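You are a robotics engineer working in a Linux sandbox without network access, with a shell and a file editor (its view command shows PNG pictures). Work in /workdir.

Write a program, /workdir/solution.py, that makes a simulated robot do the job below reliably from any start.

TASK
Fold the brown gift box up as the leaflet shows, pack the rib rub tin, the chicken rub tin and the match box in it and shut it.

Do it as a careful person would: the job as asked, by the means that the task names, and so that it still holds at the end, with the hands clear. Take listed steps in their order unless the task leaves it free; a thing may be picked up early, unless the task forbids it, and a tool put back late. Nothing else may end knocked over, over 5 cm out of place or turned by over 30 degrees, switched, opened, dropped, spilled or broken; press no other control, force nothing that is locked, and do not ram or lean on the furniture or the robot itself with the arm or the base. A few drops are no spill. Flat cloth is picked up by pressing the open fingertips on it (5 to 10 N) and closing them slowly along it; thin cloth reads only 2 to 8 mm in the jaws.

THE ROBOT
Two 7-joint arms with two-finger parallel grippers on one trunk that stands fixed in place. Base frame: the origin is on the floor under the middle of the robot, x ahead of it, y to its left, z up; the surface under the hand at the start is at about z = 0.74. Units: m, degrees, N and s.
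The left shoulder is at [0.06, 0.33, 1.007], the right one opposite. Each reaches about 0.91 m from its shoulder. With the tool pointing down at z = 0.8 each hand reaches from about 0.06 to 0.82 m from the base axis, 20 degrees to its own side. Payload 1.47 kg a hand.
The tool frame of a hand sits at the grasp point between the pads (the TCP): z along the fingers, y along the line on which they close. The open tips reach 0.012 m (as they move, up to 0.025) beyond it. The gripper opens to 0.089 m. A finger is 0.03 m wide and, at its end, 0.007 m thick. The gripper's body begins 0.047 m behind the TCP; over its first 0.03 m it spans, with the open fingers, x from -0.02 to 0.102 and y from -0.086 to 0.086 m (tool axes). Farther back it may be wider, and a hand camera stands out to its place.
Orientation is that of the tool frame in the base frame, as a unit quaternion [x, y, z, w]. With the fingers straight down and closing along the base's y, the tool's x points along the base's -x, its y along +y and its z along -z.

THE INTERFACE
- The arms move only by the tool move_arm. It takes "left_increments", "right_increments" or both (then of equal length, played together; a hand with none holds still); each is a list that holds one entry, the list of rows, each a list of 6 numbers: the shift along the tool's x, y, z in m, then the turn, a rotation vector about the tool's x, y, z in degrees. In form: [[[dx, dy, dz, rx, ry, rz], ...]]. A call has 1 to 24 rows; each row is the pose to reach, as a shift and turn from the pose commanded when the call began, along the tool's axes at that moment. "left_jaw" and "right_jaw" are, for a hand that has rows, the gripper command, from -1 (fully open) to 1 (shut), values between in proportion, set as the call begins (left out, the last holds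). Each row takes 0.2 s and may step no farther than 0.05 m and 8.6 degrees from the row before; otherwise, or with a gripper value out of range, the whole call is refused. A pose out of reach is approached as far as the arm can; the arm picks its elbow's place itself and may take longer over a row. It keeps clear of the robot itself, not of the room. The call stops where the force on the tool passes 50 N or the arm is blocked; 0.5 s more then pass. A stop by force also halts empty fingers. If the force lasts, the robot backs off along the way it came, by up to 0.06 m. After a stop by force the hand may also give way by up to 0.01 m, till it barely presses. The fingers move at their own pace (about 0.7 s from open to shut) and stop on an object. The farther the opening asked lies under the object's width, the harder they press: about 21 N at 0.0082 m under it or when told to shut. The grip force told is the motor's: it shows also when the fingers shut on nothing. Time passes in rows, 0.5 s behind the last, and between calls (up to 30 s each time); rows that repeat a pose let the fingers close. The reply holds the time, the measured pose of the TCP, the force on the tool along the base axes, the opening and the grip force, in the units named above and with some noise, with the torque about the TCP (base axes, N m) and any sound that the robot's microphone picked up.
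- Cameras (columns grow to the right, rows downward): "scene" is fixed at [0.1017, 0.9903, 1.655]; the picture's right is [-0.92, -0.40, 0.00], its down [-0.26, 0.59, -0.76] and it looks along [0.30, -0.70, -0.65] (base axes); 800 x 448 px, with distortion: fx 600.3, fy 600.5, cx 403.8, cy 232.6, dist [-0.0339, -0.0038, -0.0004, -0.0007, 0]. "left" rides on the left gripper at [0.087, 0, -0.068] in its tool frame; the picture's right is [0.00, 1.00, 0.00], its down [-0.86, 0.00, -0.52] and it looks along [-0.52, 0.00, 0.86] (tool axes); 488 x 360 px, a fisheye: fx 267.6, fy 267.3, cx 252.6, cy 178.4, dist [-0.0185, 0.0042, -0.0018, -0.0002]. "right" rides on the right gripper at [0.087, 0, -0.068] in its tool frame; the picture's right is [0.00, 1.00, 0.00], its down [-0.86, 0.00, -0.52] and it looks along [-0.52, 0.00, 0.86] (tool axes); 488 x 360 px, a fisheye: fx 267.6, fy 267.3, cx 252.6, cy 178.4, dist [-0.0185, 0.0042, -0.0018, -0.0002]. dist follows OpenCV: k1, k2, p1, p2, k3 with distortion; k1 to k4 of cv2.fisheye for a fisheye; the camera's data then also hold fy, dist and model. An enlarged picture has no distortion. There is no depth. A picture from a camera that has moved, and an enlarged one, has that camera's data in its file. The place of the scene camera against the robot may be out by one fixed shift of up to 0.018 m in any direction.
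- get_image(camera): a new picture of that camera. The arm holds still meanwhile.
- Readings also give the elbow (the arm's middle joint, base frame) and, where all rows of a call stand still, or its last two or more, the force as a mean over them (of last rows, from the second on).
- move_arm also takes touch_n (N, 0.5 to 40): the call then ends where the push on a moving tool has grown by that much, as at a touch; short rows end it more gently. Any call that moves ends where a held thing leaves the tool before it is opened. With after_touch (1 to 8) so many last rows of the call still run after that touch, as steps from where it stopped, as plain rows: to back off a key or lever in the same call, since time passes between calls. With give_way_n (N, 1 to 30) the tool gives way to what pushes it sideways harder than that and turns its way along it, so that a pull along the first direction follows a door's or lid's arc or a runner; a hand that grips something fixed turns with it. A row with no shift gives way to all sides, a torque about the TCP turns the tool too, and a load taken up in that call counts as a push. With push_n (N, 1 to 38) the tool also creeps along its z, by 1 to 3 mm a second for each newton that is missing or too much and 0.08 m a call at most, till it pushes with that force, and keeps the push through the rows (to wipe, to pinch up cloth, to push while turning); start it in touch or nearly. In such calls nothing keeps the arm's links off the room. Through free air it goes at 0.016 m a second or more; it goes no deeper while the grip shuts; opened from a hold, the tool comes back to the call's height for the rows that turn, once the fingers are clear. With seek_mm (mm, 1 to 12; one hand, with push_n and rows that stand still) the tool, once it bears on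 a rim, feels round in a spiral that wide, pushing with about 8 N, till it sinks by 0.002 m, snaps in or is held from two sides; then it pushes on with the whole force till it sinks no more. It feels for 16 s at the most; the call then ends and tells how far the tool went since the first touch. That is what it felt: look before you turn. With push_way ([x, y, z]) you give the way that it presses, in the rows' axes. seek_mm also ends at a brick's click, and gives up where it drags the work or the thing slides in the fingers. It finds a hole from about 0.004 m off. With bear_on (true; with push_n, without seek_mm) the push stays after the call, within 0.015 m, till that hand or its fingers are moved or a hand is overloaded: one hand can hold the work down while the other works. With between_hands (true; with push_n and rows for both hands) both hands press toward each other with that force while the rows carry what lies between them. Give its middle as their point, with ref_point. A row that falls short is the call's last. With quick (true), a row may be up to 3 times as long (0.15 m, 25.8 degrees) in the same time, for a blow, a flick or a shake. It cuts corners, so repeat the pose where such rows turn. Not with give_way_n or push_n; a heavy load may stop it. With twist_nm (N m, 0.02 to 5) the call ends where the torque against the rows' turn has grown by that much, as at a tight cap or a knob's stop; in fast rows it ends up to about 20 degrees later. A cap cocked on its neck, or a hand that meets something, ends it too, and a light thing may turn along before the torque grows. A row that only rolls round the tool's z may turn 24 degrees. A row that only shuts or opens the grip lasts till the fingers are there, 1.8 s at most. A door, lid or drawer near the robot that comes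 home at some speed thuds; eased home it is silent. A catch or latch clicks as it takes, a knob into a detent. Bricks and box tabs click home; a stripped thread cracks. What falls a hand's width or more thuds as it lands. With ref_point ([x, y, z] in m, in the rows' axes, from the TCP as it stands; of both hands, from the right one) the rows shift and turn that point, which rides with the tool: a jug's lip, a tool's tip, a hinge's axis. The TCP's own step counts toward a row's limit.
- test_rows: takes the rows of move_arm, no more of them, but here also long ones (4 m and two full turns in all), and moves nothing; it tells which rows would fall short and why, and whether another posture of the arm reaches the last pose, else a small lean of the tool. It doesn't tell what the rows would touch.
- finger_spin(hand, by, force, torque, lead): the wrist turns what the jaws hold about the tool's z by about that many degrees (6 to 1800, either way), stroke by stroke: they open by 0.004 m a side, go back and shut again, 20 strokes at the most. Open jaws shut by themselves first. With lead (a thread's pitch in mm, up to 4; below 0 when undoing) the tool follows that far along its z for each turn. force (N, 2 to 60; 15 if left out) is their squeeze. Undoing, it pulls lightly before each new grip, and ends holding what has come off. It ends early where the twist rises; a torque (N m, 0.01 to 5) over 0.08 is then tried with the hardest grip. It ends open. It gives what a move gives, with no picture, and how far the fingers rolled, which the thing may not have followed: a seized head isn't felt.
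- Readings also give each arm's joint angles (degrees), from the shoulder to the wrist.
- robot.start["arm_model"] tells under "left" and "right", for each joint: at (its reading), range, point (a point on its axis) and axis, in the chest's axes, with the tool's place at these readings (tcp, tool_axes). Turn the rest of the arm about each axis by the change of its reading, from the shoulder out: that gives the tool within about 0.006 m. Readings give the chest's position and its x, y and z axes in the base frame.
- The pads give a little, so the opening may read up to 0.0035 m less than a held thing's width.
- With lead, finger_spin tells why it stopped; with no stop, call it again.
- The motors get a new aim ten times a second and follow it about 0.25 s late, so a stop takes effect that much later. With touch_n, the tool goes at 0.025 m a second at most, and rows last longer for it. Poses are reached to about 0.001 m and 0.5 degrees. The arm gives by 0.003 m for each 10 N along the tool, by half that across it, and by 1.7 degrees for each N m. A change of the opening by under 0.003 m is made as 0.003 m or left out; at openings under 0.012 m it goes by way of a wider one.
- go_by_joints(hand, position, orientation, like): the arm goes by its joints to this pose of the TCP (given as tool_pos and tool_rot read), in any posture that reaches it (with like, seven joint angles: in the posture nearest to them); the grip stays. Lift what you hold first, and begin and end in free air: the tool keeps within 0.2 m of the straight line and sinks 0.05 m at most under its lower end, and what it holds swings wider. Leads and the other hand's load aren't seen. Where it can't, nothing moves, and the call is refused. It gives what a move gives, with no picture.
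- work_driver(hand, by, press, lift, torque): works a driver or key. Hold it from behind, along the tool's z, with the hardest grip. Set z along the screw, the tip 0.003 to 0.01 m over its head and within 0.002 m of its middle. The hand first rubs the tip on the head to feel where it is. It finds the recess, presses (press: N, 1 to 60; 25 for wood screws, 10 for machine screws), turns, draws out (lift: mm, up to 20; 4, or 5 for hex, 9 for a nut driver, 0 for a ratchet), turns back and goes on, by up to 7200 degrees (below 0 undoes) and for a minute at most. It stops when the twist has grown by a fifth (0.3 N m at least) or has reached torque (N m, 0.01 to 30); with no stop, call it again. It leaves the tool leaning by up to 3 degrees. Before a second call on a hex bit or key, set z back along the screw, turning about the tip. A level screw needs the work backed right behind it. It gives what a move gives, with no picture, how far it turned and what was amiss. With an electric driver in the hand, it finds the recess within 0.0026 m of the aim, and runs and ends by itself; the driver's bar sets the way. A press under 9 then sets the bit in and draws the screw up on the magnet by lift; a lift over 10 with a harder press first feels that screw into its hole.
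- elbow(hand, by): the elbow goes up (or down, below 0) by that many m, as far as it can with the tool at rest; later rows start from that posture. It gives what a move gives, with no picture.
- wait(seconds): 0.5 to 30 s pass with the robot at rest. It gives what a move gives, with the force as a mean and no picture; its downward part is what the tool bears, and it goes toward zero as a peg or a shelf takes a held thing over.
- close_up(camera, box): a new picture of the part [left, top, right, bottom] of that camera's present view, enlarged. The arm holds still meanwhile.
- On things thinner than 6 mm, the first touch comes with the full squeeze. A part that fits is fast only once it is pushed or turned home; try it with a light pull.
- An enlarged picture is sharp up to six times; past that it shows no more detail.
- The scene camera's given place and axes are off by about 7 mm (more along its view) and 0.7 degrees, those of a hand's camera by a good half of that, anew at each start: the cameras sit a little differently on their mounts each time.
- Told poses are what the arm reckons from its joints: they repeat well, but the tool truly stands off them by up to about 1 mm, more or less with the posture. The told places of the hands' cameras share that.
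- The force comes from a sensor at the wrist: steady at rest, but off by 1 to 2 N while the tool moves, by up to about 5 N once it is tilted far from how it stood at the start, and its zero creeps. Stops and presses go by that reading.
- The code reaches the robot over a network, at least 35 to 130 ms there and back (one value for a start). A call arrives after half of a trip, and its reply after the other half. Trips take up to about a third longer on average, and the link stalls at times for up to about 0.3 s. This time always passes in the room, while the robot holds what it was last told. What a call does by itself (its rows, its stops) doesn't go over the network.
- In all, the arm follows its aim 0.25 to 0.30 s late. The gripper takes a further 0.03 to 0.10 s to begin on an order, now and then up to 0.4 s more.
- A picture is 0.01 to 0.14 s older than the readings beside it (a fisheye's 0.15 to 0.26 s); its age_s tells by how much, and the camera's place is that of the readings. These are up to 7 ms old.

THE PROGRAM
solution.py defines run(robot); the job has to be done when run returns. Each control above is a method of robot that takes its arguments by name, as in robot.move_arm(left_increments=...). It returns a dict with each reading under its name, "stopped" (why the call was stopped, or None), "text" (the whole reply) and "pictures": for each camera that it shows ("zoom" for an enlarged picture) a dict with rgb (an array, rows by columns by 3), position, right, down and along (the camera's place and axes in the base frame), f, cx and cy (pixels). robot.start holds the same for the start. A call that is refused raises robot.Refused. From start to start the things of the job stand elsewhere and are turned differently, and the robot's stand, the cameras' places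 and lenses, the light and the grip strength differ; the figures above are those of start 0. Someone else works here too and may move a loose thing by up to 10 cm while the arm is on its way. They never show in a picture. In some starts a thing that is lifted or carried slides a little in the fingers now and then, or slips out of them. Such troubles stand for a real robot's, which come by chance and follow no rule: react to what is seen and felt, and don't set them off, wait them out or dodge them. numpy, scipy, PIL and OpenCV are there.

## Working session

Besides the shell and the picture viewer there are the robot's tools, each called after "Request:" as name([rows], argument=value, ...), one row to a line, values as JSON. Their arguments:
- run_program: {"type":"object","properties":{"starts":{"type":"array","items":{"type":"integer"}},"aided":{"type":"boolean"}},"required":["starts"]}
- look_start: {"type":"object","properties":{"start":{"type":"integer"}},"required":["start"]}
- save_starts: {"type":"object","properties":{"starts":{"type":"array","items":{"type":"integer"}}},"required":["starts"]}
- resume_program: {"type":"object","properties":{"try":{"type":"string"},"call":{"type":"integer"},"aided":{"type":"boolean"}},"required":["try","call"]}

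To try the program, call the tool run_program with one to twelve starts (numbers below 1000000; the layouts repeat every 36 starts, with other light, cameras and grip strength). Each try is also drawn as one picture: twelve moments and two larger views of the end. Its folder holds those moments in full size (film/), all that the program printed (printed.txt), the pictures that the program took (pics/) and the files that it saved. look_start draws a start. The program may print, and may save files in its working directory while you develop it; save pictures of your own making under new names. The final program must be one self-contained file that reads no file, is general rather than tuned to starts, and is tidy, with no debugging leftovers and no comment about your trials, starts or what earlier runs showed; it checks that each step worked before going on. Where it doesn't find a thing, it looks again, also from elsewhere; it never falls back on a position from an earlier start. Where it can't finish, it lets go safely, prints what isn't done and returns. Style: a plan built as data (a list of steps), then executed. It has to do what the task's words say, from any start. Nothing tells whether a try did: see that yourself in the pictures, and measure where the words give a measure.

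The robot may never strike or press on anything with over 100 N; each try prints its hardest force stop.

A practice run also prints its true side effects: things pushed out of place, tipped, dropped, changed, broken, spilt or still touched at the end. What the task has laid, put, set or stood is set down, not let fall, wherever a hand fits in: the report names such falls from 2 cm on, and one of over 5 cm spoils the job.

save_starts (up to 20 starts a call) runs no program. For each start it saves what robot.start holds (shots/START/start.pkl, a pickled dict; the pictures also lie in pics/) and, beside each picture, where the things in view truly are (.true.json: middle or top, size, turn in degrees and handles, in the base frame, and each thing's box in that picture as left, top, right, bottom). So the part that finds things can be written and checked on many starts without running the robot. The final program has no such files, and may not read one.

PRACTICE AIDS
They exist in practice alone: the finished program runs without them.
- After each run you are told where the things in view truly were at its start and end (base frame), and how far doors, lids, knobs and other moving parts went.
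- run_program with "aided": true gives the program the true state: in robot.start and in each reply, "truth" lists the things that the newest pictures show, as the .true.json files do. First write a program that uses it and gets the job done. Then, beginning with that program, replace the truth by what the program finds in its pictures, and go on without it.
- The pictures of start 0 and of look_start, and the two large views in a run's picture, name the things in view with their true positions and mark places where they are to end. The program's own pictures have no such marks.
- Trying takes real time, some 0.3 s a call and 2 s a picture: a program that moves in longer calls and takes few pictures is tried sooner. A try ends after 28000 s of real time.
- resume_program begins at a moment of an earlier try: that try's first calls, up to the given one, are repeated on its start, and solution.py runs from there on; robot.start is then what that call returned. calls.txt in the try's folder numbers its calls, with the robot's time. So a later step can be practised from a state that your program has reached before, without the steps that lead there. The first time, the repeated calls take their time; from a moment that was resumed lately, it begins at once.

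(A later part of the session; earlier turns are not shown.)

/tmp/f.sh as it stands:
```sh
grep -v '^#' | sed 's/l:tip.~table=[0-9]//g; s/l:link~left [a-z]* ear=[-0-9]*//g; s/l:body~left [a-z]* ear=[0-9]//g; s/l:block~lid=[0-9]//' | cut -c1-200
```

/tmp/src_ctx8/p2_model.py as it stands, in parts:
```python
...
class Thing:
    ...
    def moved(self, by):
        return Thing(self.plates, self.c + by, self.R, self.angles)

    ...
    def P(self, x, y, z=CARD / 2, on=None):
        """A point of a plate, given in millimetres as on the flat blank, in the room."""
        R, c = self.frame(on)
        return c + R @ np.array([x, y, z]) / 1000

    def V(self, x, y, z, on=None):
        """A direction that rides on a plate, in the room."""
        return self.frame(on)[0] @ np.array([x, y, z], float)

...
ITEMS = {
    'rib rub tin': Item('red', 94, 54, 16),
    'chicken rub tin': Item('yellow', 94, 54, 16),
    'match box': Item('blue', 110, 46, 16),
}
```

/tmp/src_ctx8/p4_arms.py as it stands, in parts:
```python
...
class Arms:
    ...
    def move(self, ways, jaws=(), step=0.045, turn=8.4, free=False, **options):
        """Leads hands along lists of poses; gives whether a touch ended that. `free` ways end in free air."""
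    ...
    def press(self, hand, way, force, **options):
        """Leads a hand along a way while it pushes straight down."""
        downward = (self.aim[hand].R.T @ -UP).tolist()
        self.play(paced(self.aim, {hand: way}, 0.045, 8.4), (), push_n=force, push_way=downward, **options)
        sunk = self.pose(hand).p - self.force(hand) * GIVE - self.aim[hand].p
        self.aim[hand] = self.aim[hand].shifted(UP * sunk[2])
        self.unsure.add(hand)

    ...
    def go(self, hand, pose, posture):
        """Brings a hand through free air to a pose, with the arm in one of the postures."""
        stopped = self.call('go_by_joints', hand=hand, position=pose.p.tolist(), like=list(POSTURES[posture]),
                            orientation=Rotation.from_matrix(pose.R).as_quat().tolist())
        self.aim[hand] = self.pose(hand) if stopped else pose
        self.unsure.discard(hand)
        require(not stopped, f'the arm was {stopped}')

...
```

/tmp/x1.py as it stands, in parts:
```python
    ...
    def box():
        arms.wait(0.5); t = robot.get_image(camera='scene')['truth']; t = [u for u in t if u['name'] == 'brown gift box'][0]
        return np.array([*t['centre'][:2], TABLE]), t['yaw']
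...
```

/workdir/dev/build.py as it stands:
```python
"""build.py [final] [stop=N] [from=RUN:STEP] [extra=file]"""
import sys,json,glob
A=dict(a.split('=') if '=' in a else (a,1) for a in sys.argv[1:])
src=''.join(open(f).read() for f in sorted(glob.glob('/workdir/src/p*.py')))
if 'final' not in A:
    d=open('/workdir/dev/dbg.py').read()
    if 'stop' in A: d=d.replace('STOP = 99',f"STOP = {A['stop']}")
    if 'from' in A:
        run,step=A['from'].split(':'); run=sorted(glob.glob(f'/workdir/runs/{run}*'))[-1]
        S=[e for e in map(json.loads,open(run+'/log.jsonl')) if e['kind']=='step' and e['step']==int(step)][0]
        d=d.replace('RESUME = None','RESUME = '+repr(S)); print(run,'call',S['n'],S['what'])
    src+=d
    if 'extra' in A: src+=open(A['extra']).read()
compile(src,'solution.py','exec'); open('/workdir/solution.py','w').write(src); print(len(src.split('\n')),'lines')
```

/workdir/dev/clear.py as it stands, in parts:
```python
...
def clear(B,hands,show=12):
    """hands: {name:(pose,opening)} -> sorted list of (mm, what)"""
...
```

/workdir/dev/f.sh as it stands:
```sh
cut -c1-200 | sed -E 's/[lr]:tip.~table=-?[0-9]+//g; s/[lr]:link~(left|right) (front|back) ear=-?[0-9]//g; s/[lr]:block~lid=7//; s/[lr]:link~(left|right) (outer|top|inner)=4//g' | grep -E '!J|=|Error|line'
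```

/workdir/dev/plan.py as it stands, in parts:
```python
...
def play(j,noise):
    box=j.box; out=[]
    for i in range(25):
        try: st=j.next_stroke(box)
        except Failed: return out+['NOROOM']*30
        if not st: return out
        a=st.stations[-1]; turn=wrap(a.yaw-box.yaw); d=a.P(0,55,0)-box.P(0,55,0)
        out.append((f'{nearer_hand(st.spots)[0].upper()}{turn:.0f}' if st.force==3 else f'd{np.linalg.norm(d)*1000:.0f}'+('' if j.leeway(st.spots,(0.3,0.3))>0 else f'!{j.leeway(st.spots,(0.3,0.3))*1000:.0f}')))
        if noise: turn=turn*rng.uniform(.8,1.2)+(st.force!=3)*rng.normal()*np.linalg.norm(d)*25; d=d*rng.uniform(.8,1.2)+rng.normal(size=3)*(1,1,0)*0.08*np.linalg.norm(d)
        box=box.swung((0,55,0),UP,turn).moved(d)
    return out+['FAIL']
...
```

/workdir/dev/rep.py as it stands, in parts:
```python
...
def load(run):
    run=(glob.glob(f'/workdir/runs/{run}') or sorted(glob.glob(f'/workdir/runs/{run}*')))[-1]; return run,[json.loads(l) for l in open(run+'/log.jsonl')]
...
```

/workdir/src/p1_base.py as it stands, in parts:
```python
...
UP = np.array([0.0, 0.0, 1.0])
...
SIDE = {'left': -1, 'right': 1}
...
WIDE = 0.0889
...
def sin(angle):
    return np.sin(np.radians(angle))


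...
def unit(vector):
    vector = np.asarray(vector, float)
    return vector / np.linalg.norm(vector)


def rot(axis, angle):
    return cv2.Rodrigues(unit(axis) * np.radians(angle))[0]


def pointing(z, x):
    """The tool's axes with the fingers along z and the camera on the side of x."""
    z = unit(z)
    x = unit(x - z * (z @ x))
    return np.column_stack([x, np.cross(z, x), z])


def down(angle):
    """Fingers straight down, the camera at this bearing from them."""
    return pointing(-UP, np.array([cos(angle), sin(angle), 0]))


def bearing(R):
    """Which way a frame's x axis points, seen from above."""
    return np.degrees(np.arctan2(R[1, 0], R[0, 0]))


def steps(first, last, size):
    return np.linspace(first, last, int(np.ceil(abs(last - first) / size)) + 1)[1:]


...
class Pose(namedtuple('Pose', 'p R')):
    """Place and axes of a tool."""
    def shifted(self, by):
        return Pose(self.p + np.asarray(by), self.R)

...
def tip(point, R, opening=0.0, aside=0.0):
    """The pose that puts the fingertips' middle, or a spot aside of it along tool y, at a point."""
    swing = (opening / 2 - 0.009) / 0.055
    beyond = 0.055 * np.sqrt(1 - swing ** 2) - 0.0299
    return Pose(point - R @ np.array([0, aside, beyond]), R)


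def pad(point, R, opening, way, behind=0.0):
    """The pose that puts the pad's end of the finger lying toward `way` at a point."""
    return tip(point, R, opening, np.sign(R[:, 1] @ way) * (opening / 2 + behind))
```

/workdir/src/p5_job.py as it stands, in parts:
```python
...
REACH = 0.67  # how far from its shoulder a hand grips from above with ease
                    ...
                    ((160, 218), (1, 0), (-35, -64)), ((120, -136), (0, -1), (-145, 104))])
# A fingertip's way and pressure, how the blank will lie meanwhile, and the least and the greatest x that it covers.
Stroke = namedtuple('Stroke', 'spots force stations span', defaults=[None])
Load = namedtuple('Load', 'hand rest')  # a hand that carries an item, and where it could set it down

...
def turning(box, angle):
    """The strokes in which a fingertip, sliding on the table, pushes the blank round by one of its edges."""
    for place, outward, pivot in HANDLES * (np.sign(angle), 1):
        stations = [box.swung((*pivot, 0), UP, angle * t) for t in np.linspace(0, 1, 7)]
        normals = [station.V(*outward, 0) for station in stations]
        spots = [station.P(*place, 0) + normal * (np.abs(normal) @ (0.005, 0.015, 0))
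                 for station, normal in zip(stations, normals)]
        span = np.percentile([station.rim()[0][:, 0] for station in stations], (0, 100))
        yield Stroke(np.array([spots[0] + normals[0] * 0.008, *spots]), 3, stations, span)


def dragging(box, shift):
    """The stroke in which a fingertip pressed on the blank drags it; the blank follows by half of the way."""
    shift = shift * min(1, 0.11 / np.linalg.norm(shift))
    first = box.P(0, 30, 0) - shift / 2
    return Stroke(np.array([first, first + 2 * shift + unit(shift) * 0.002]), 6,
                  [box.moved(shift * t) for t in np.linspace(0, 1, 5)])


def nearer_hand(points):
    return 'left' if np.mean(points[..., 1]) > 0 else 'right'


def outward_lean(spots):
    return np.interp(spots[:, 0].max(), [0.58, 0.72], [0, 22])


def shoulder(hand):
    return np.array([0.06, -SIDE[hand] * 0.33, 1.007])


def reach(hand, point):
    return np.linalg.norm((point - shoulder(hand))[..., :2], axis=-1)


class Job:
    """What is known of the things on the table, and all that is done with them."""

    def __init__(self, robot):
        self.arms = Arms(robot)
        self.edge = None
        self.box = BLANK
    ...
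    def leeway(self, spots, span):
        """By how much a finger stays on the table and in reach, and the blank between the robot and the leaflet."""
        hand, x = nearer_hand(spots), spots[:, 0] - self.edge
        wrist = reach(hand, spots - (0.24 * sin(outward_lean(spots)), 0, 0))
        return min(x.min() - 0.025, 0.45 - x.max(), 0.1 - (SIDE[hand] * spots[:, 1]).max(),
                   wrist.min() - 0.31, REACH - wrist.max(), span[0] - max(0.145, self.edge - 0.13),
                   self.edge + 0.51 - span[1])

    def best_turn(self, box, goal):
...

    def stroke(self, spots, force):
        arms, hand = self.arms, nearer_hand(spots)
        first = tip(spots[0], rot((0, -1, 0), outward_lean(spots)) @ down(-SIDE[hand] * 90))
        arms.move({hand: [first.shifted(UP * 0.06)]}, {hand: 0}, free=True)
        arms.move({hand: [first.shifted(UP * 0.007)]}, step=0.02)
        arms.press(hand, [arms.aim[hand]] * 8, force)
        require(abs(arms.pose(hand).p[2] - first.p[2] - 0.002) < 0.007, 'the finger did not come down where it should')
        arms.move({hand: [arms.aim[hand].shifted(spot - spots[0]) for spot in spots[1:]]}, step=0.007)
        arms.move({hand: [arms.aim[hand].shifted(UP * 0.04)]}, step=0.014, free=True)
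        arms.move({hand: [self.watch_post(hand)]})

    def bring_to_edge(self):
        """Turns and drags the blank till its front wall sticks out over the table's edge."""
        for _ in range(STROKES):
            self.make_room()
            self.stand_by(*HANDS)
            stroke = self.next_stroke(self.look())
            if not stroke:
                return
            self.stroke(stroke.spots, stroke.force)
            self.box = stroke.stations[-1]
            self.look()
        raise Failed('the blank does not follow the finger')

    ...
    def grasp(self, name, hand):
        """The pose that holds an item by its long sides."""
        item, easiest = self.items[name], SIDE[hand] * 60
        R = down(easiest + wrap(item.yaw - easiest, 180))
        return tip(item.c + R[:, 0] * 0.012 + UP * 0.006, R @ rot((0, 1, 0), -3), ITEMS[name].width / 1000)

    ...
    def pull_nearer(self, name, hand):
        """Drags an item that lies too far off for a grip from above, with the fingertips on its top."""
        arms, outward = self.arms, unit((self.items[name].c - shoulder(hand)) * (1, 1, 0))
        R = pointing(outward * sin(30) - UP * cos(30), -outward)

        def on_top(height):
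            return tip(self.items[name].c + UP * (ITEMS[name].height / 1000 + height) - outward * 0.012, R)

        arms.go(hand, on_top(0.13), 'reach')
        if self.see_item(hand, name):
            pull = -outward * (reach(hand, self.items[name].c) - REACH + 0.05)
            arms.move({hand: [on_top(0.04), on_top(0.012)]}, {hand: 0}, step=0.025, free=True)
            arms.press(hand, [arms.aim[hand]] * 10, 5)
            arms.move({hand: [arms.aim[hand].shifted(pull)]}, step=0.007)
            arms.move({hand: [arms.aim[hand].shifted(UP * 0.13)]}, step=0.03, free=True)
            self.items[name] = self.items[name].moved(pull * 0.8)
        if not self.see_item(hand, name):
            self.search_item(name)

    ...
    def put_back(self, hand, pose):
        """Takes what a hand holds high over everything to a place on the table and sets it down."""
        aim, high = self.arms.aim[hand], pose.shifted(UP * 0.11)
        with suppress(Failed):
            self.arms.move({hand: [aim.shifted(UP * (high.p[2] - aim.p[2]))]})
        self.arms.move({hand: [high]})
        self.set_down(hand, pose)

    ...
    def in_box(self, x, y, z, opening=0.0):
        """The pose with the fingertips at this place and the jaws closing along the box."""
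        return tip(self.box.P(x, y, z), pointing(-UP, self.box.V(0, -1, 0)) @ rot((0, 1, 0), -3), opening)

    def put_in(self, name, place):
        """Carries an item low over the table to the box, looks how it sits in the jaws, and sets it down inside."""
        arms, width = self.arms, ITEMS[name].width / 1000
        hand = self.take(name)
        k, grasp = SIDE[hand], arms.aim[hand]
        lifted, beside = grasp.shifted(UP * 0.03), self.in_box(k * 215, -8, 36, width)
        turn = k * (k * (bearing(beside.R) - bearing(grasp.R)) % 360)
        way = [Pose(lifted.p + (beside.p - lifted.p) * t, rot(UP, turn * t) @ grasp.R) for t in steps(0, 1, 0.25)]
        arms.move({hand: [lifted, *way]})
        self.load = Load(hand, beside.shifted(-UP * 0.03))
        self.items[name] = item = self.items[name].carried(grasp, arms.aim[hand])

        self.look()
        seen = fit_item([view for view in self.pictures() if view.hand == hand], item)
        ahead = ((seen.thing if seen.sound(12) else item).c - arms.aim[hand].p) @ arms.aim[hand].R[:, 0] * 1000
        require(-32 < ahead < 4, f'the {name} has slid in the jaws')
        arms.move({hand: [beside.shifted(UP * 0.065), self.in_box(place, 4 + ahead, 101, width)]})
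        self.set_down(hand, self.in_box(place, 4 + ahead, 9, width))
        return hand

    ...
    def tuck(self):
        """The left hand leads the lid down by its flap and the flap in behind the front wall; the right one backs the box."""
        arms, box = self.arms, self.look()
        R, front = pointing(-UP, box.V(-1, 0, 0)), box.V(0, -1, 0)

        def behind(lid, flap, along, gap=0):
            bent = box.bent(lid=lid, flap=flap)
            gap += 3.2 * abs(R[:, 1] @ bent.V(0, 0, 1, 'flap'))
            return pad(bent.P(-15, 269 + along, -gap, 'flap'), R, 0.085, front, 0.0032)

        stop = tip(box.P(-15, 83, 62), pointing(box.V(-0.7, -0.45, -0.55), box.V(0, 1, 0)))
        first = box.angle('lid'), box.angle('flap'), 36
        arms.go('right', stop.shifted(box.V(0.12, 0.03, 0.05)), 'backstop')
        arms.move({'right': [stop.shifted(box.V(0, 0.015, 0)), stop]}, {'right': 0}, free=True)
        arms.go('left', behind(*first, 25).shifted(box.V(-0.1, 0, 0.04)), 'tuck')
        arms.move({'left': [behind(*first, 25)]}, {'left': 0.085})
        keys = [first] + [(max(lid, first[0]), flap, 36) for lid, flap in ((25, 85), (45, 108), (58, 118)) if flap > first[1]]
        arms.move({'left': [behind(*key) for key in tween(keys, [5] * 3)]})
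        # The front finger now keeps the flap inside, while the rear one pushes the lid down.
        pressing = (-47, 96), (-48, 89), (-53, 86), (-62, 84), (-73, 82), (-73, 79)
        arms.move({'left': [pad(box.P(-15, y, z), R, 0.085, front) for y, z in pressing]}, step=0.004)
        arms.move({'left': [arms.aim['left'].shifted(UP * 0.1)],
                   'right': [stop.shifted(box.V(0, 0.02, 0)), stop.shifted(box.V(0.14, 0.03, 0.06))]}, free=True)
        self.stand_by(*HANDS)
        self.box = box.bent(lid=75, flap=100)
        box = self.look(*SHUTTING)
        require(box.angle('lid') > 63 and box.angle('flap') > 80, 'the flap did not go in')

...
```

```bash
cd /workdir; python3 - <<'E'
f='/workdir/src/p5_job.py'; s=open(f).read()
def rep(a,b):
    global s
    assert s.count(a)==1,(s.count(a),a); s=s.replace(a,b)
rep('''# A fingertip's way and pressure, how the blank will lie meanwhile, and the least and the greatest x that it covers.
Stroke = namedtuple('Stroke', 'spots force stations span', defaults=[None])
''','''# A fingertip's way and pressure, how far the wrist stands aside of the tip, how the blank will lie meanwhile,
# and the least and the greatest x that it covers.
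Stroke = namedtuple('Stroke', 'spots force lean stations span', defaults=[None])
''')
rep('''        yield Stroke(np.array([spots[0] + normals[0] * 0.008, *spots]), 3, stations, span)
''','''        spots = np.array([spots[0] + normals[0] * 0.008, *spots])
        yield Stroke(spots, 3, leaning(spots), stations, span)
''')
rep('''    """The stroke in which a fingertip pressed on the blank drags it; the blank follows by half of the way."""
    shift = shift * min(1, 0.11 / np.linalg.norm(shift))
    first = box.P(0, 30, 0) - shift / 2
    return Stroke(np.array([first, first + 2 * shift + unit(shift) * 0.002]), 6,
                  [box.moved(shift * t) for t in np.linspace(0, 1, 5)])
''','''    """The stroke in which a fingertip pressed on the blank drags it; the blank follows by half of the way.

    The wrist goes ahead of the tip as far as the arm allows, since a tip that is pushed ahead judders.
    """
    shift = shift * min(1, 0.11 / np.linalg.norm(shift))
    spots = box.P(0, 30, 0) + np.outer((-0.5, 1.5), shift)
    lean = max(np.outer(np.linspace(0.1, 0, 5), unit(shift)), key=lambda lean: min(0, ease(spots + lean) + 0.01))
    return Stroke(spots, 7, lean, [box.moved(shift * t) for t in np.linspace(0, 1, 5)])
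''')
rep('''def outward_lean(spots):
    return np.interp(spots[:, 0].max(), [0.58, 0.72], [0, 22])
''','''def leaning(spots):
    """How far the wrist stays behind a fingertip that has to reach these spots."""
    return np.array([np.interp(spots[:, 0].max(), [0.58, 0.72], [0, -0.09]), 0, 0])
''')
rep('''    return np.linalg.norm((point - shoulder(hand))[..., :2], axis=-1)
''','''    return np.linalg.norm((point - shoulder(hand))[..., :2], axis=-1)


def ease(places):
    """By how much the nearer hand's wrist, above these places, stays in reach and on its own side."""
    hand = nearer_hand(places)
    far = reach(hand, places)
    return min(far.min() - 0.31, REACH - far.max(), 0.1 - (SIDE[hand] * places[:, 1]).max())
''')
rep('''        hand, x = nearer_hand(spots), spots[:, 0] - self.edge
        wrist = reach(hand, spots - (0.24 * sin(outward_lean(spots)), 0, 0))
        return min(x.min() - 0.025, 0.45 - x.max(), 0.1 - (SIDE[hand] * spots[:, 1]).max(),
                   wrist.min() - 0.31, REACH - wrist.max(), span[0] - max(0.145, self.edge - 0.13),
                   self.edge + 0.51 - span[1])
''','''        x = spots[:, 0] - self.edge
        return min(x.min() - 0.025, 0.45 - x.max(), ease(spots + leaning(spots)),
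                   span[0] - max(0.145, self.edge - 0.13), self.edge + 0.51 - span[1])
''')
rep('''    def stroke(self, spots, force):
        arms, hand = self.arms, nearer_hand(spots)
        first = tip(spots[0], rot((0, -1, 0), outward_lean(spots)) @ down(-SIDE[hand] * 90))
''','''    def stroke(self, spots, force, lean):
        arms, hand = self.arms, nearer_hand(spots + lean)
        first = on_corner(spots[0], pointing(-lean - UP * 0.22, np.array([0, -SIDE[hand], 0])))
''')
rep("self.stroke(stroke.spots, stroke.force)","self.stroke(stroke.spots, stroke.force, stroke.lean)")
rep('''            return tip(self.items[name].c + UP * (ITEMS[name].height / 1000 + height) - outward * 0.012, R)
''','''            return on_corner(self.items[name].c + UP * (ITEMS[name].height / 1000 + height) + outward * 0.025, R)
''')
rep('''            arms.move({hand: [on_top(0.04), on_top(0.012)]}, {hand: 0}, step=0.025, free=True)
            arms.press(hand, [arms.aim[hand]] * 10, 5)
''','''            arms.move({hand: [on_top(0.035), on_top(0.006)]}, {hand: 0}, step=0.025, free=True)
            arms.press(hand, [arms.aim[hand]] * 10, 7)
''')
rep("arms.go(hand, on_top(0.13), 'reach')","arms.go(hand, on_top(0.12), 'reach')")
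rep('''        self.arms.move({hand: [high]})
''','''        self.arms.move({hand: [high.shifted((aim.p[0] - high.p[0], 0, 0)), high]})
''')
rep('''        lifted, beside = grasp.shifted(UP * 0.03), self.in_box(k * 215, -8, 36, width)
        turn = k * (k * (bearing(beside.R) - bearing(grasp.R)) % 360)
        way = [Pose(lifted.p + (beside.p - lifted.p) * t, rot(UP, turn * t) @ grasp.R) for t in steps(0, 1, 0.25)]
        arms.move({hand: [lifted, *way]})
        self.load = Load(hand, beside.shifted(-UP * 0.03))
''','''        lifted, (clear, beside) = grasp.shifted(UP * 0.03), (self.in_box(k * x, -8, 36, width) for x in (335, 215))
        out = lifted.shifted((0, -k * max(0, k * (lifted.p[1] - clear.p[1])), 0))
        turn = k * (k * (bearing(beside.R) - bearing(grasp.R)) % 360)
        way = [Pose(out.p + (clear.p - out.p) * t, rot(UP, turn * t) @ grasp.R) for t in np.linspace(0, 1, 5)]
        arms.move({hand: [lifted, *way, beside]})
        self.load = Load(hand, Pose(grasp.p, beside.R))
''')
rep('''        arms.move({'left': [arms.aim['left'].shifted(UP * 0.1)],
                   'right': [stop.shifted(box.V(0, 0.02, 0)), stop.shifted(box.V(0.14, 0.03, 0.06))]}, free=True)
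''','''        arms.move({'left': [arms.aim['left'].shifted(box.V(0, -0.008, z)) for z in (0.012, 0.1)],
                   'right': [stop.shifted(box.V(0, 0.02, 0)), stop.shifted(box.V(0.14, 0.03, 0.06))]},
                  {'left': WIDE}, free=True)
''')
open(f,'w').write(s)
f='/workdir/src/p1_base.py'; s=open(f).read()
rep('''def pad(point''','''def on_corner(point, R):
    """The pose in which shut fingers that lean stand on their lowest corner, their middle above a point."""
    return tip(point + UP * (np.abs(R[2]) @ (0.015, 0.006, 0)), R)


def pad(point''')
open(f,'w').write(s)
f='/workdir/dev/plan.py'; s=open(f).read()
rep('''('' if j.leeway(st.spots,(0.3,0.3))>0 else f'!{j.leeway(st.spots,(0.3,0.3))*1000:.0f}')''','''f'/{np.linalg.norm(st.lean)*100:.0f}'+('' if ease(st.spots+st.lean)>-0.011 else f'!{ease(st.spots+st.lean)*1000:.0f}')''')
open(f,'w').write(s)
E
python3 dev/plan.py | cut -c1-200; for e in 0.22 0.42; do python3 dev/dry2.py $e 1 2 -q | sh dev/f.sh; done;  python3 dev/dry2.py 0.3 10 13 -q | sh dev/f.sh
```

```text
0 0.28 [ 0.52 -0.04] -140 L50 d106/10 | 2.4 3 | r98 m90 0.08s
1 0.28 [0.49 0.01] -80 R-10 d64/10 | 2.2 3 | r155 m97 0.04s
2 0.31 [ 0.56 -0.05] -152 d42/10 L50 R12 d33/10 | 3.8 5 | m206 0.18s
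3 0.35 [ 0.48 -0.06] -87 d110/10 d31/10 | 1.2 2 | m184 0.01s
4 0.27 [0.56 0.08] -55 d95/10 R-35 d34/10 | 3.2 4 | r201 c96 0.15s
5 0.38 [0.58 0.04] -82 R-8 d24/10 | 1.2 2 | r70 0.04s
6 0.27 [ 0.58 -0.03] -157 d90/10 L50 R17 d32/10 | 4.6 7 | c58 0.20s
7 0.35 [0.44 0.02] -85 L-5 d94/10 | 2.0 2 | r148 m70 0.04s
8 0.28 [ 0.52 -0.09] -65 d67/10 R-25 d56/10 | 3.0 3 | m104 0.11s
9 0.27 [ 0.43 -0.02] -84 R-6 d110/10 | 2.4 4 | m163 0.03s
10 0.38 [ 0.61 -0.11] -21 d42/5 R-50 L-15 d68/10 | 4.4 5 | m267 0.20s
11 0.27 [0.47 0.13] -92 d53/10 | 1.0 1 | r120 c235 0.01s
12 0.32 [ 0.54 -0.05] -94 d110/10 | 1.8 2 | c64 0.01s
13 0.27 [0.51 0.06] -120 d42/10 L30 | 2.6 3 | r151 c113 0.10s
14 0.28 [0.52 0.1 ] -99 d30/10 L9 d22/10 | 2.6 3 | c245 0.06s
15 0.37 [0.55 0.07] -58 R-32 d48/10 | 2.4 3 | r155 c218 0.08s
16 0.38 [0.59 0.12] -140 L50 d109/10 | 3.2 4 | r161 c278 m104 0.08s
17 0.27 [0.48 0.1 ] -98 L8 d31/10 | 2.0 2 | r191 c156 0.03s
18 0.38 [ 0.61 -0.05] 56 d30/0 R-50 L-30 R-30 L-36 d37/10 | 6.2 7 | m166 0.36s
19 0.42 [0.63 0.01] 51 R-30 d67/10 R-15 d30/2 L-30 R-50 L-16 d48/10 | 6.8 8 | r119 m189 0.48s
20 0.32 [ 0.58 -0.07] -69 d67/10 R-21 d54/10 | 3.0 3 | m171 0.11s
21 0.26 [ 0.47 -0.04] -71 R-15 d110/10 d47/10 | 3.6 4 | c151 m216 0.06s
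22 0.23 [ 0.47 -0.05] -104 d110/8 R14 d38/8 | 3.2 4 | c178 0.06s
23 0.22 [ 0.51 -0.04] 137 d85/10 L15 R30 d30/10 R30 L30 L28 d86/10 | 8.4 10 | c148 m143 0.48s
24 0.27 [ 0.5  -0.01] 39 R-30 L-30 L-30 R-30 R-9 d110/10 d50/10 | 7.4 9 | c102 m69 0.33s
25 0.32 [0.56 0.07] -128 d30/10 L38 d27/10 | 3.4 4 | r165 0.15s
26 0.23 [ 0.48 -0.09] -95 d110/10 R5 d95/8 | 3.2 4 | c76 m172 0.06s
27 0.22 [ 0.42 -0.  ] -99 R9 d101/5 | 2.6 3 | c194 m134 0.04s
28 0.22 [0.47 0.11] -76 d60/8 R-14 d17/10 | 3.0 3 | r188 c167 0.06s
29 0.22 [0.39 0.  ] -90 d110/10 | 1.6 2 | c175 m78 0.01s
30 0.22 [0.46 0.02] -128 d30/10 L38 d83/10 | 4.2 5 | c124 m143 0.15s
31 0.32 [0.57 0.03] -61 d67/10 R-29 d44/10 | 3.4 4 | r194 c69 m138 0.11s
32 0.26 [0.56 0.03] -16 d90/10 R-50 R-15 R-9 d110/10 d53/10 | 5.4 6 | c109 m103 0.23s
33 0.38 [0.53 0.09] -100 L10 d49/10 | 2.0 2 | r91 c204 0.03s
34 0.22 [ 0.42 -0.03] 159 R30 R30 L30 R21 d25/10 | 6.0 8 | m231 0.26s
35 0.32 [ 0.5  -0.01] -65 R-15 R-10 d49/10 | 3.2 4 | c156 m119 0.08s
   14 take:540     l[7, -10, -22, 161, -14, 28, -103] !J4:9 
   14 take:541     l[8, -4, -23, 161, -11, 21, -105] !J4:9 
   15 take:542     l[8, -4, -23, 161, -11, 21, -105] !J4:9  
   17 set_aside:598 l[4, -3, -32, 156, -9, 25, -120] !J4:10 
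   18 set_down:550 l[5, 2, -31, 157, -4, 20, -124] !J4:13  
   19 set_down:553 l[5, 2, -31, 157, -4, 20, -124] !J4:13  
   20 set_down:554 l[5, -5, -32, 156, -11, 26, -119] !J4:14 
   40 stroke:327   l[-44, 5, 73, 156, 67, 14, 53] !J4:14  
   42 stroke:328   l[-41, -18, 68, 156, 72, 37, 55] !J4:14 
   46 stroke:323   r[13, -17, 29, 159, 14, 37, 120] !J4:11 
   47 stroke:324   r[9, -5, 32, 161, 6, 23, 126] !J4:9  
   49 stroke:325   r[9, -5, 32, 161, 6, 23, 126] !J4:9  
   53 stroke:327   r[14, -1, 39, 157, 1, 24, 142] !J4:10  
   54 stroke:328   r[17, -11, 38, 156, 12, 33, 134] !J4:13 
   57 stroke:329   r[4, -12, -2, 108, 15, 84, 90] !J4:15 
  266 put_in:616   l[11, 10, 4, 137, -3, 30, -162] !J7:-6 
  268 put_in:624   l[24, 15, 13, 116, -7, 46, -139] !J7:11 
  293 take:541     r[11, 5, -29, 152, 4, 21, -161] !J7:14 
  293 take:542     r[11, 5, -29, 152, 4, 21, -161] !J7:14  
  297 put_in:616   r[30, 10, -14, 137, 3, 30, -167] !J7:-10 
  299 put_in:624   r[42, 16, -6, 116, 0, 46, -144] !J7:10 
  327 put_in:616   r[-18, 10, 27, 139, -10, 30, -163] !J7:-1 
  329 put_in:624   r[6, 23, 36, 111, -20, 50, -128] !J7:12 
```

```bash
cd /workdir; grep -n "LO\b" dev/arm.py | head -3; python3 - <<'E'
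f='/workdir/src/p5_job.py'; s=open(f).read()
def rep(a,b):
    global s
    assert s.count(a)==1,(s.count(a),a); s=s.replace(a,b)
rep('''        turn = k * (k * (bearing(beside.R) - bearing(grasp.R)) % 360)
''','''        turn = k * (k * (bearing(beside.R) - bearing(grasp.R)) % 360 - 35)
''')
rep("self.load = Load(hand, Pose(grasp.p, beside.R))","self.load = Load(hand, Pose(grasp.p, way[-1].R))")
open(f,'w').write(s)
E
python3 dev/dry2.py 0.3 10 13 -q | sh dev/f.sh;python3 dev/dry2.py 0.42 10 13 -q | sh dev/f.sh; python3 -c "
import pickle; p=pickle.load(open('/workdir/shots/0/start.pkl','rb')); print([j['range'] for j in p['arm_model']['left']['joints']] if 'joints' in p['arm_model']['left'] else p['arm_model']['left'])"
```

```text
11:LO,HI=np.array(_M['left']['range']).T
  266 put_in:616   l[10, 10, 5, 137, -3, 30, -162] !J7:13 
  268 put_in:624   l[22, 15, 14, 116, -8, 46, -139] !J7:11 
  292 take:541     r[11, 5, -29, 152, 4, 21, -161] !J7:14 
  293 take:542     r[11, 5, -29, 152, 4, 21, -161] !J7:14  
  296 put_in:616   r[27, 10, -11, 137, 2, 30, -166] !J7:9 
  298 put_in:624   r[39, 16, -3, 116, -1, 46, -143] !J7:10 
  328 put_in:624   r[7, 22, 34, 111, -19, 50, -129] !J7:12 
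  250 put_in:624   l[8, 21, 28, 111, -15, 49, -135] !J7:13 
  278 put_in:616   r[1, 14, 13, 132, -7, 32, -160] !J7:15 
  280 put_in:624   r[16, 20, 20, 111, -12, 48, -138] !J7:12 
  309 put_in:624   r[4, 27, 37, 106, -23, 52, -128] !J7:15 
{'at': [39.6, -13.98, -13.94, 120.55, -3.47, 73.06, -152.79], 'range': [[-175.0, 175.0], [-116.0, 118.0], [-175.0, 175.0], [-3.0, 181.0], [-175.0, 175.0], [-95.0, 178.0], [-175.0, 175.0]], 'point': [[0.06, 0.33, 0.0], [0.06, 0.33, 0.0], [0.0055, 0.3751, 0.2843], [0.0516, 0.3533, 0.2966], [0.3656, 0.1981, 0.2708], [0.3656, 0.1981, 0.2708], [0.4332, 0.1635, 0.1738]], 'axis': [[0.0, 0.0, -1.0], [0.6374, 0.7705, 0.0], [0.1861, -0.1539, -0.9704], [0.4385, 0.8968, -0.0582], [-0.8518, 0.4354, 0.2914], [0.4551, 0.8904, -0.0002], [0.0001, 0.0002, 1.0]], 'slides': [False, False, False, False, False, False, False], 'tcp': [0.4332, 0.1635, 0.024], 'tool_axes': [[-1.0, -0.0024, 0.0001], [-0.0024, 1.0, -0.0002], [-0.0001, -0.0002, -1.0]]}
```

```bash
cd /workdir; python3 dev/build.py
```

```text
1530 lines
```

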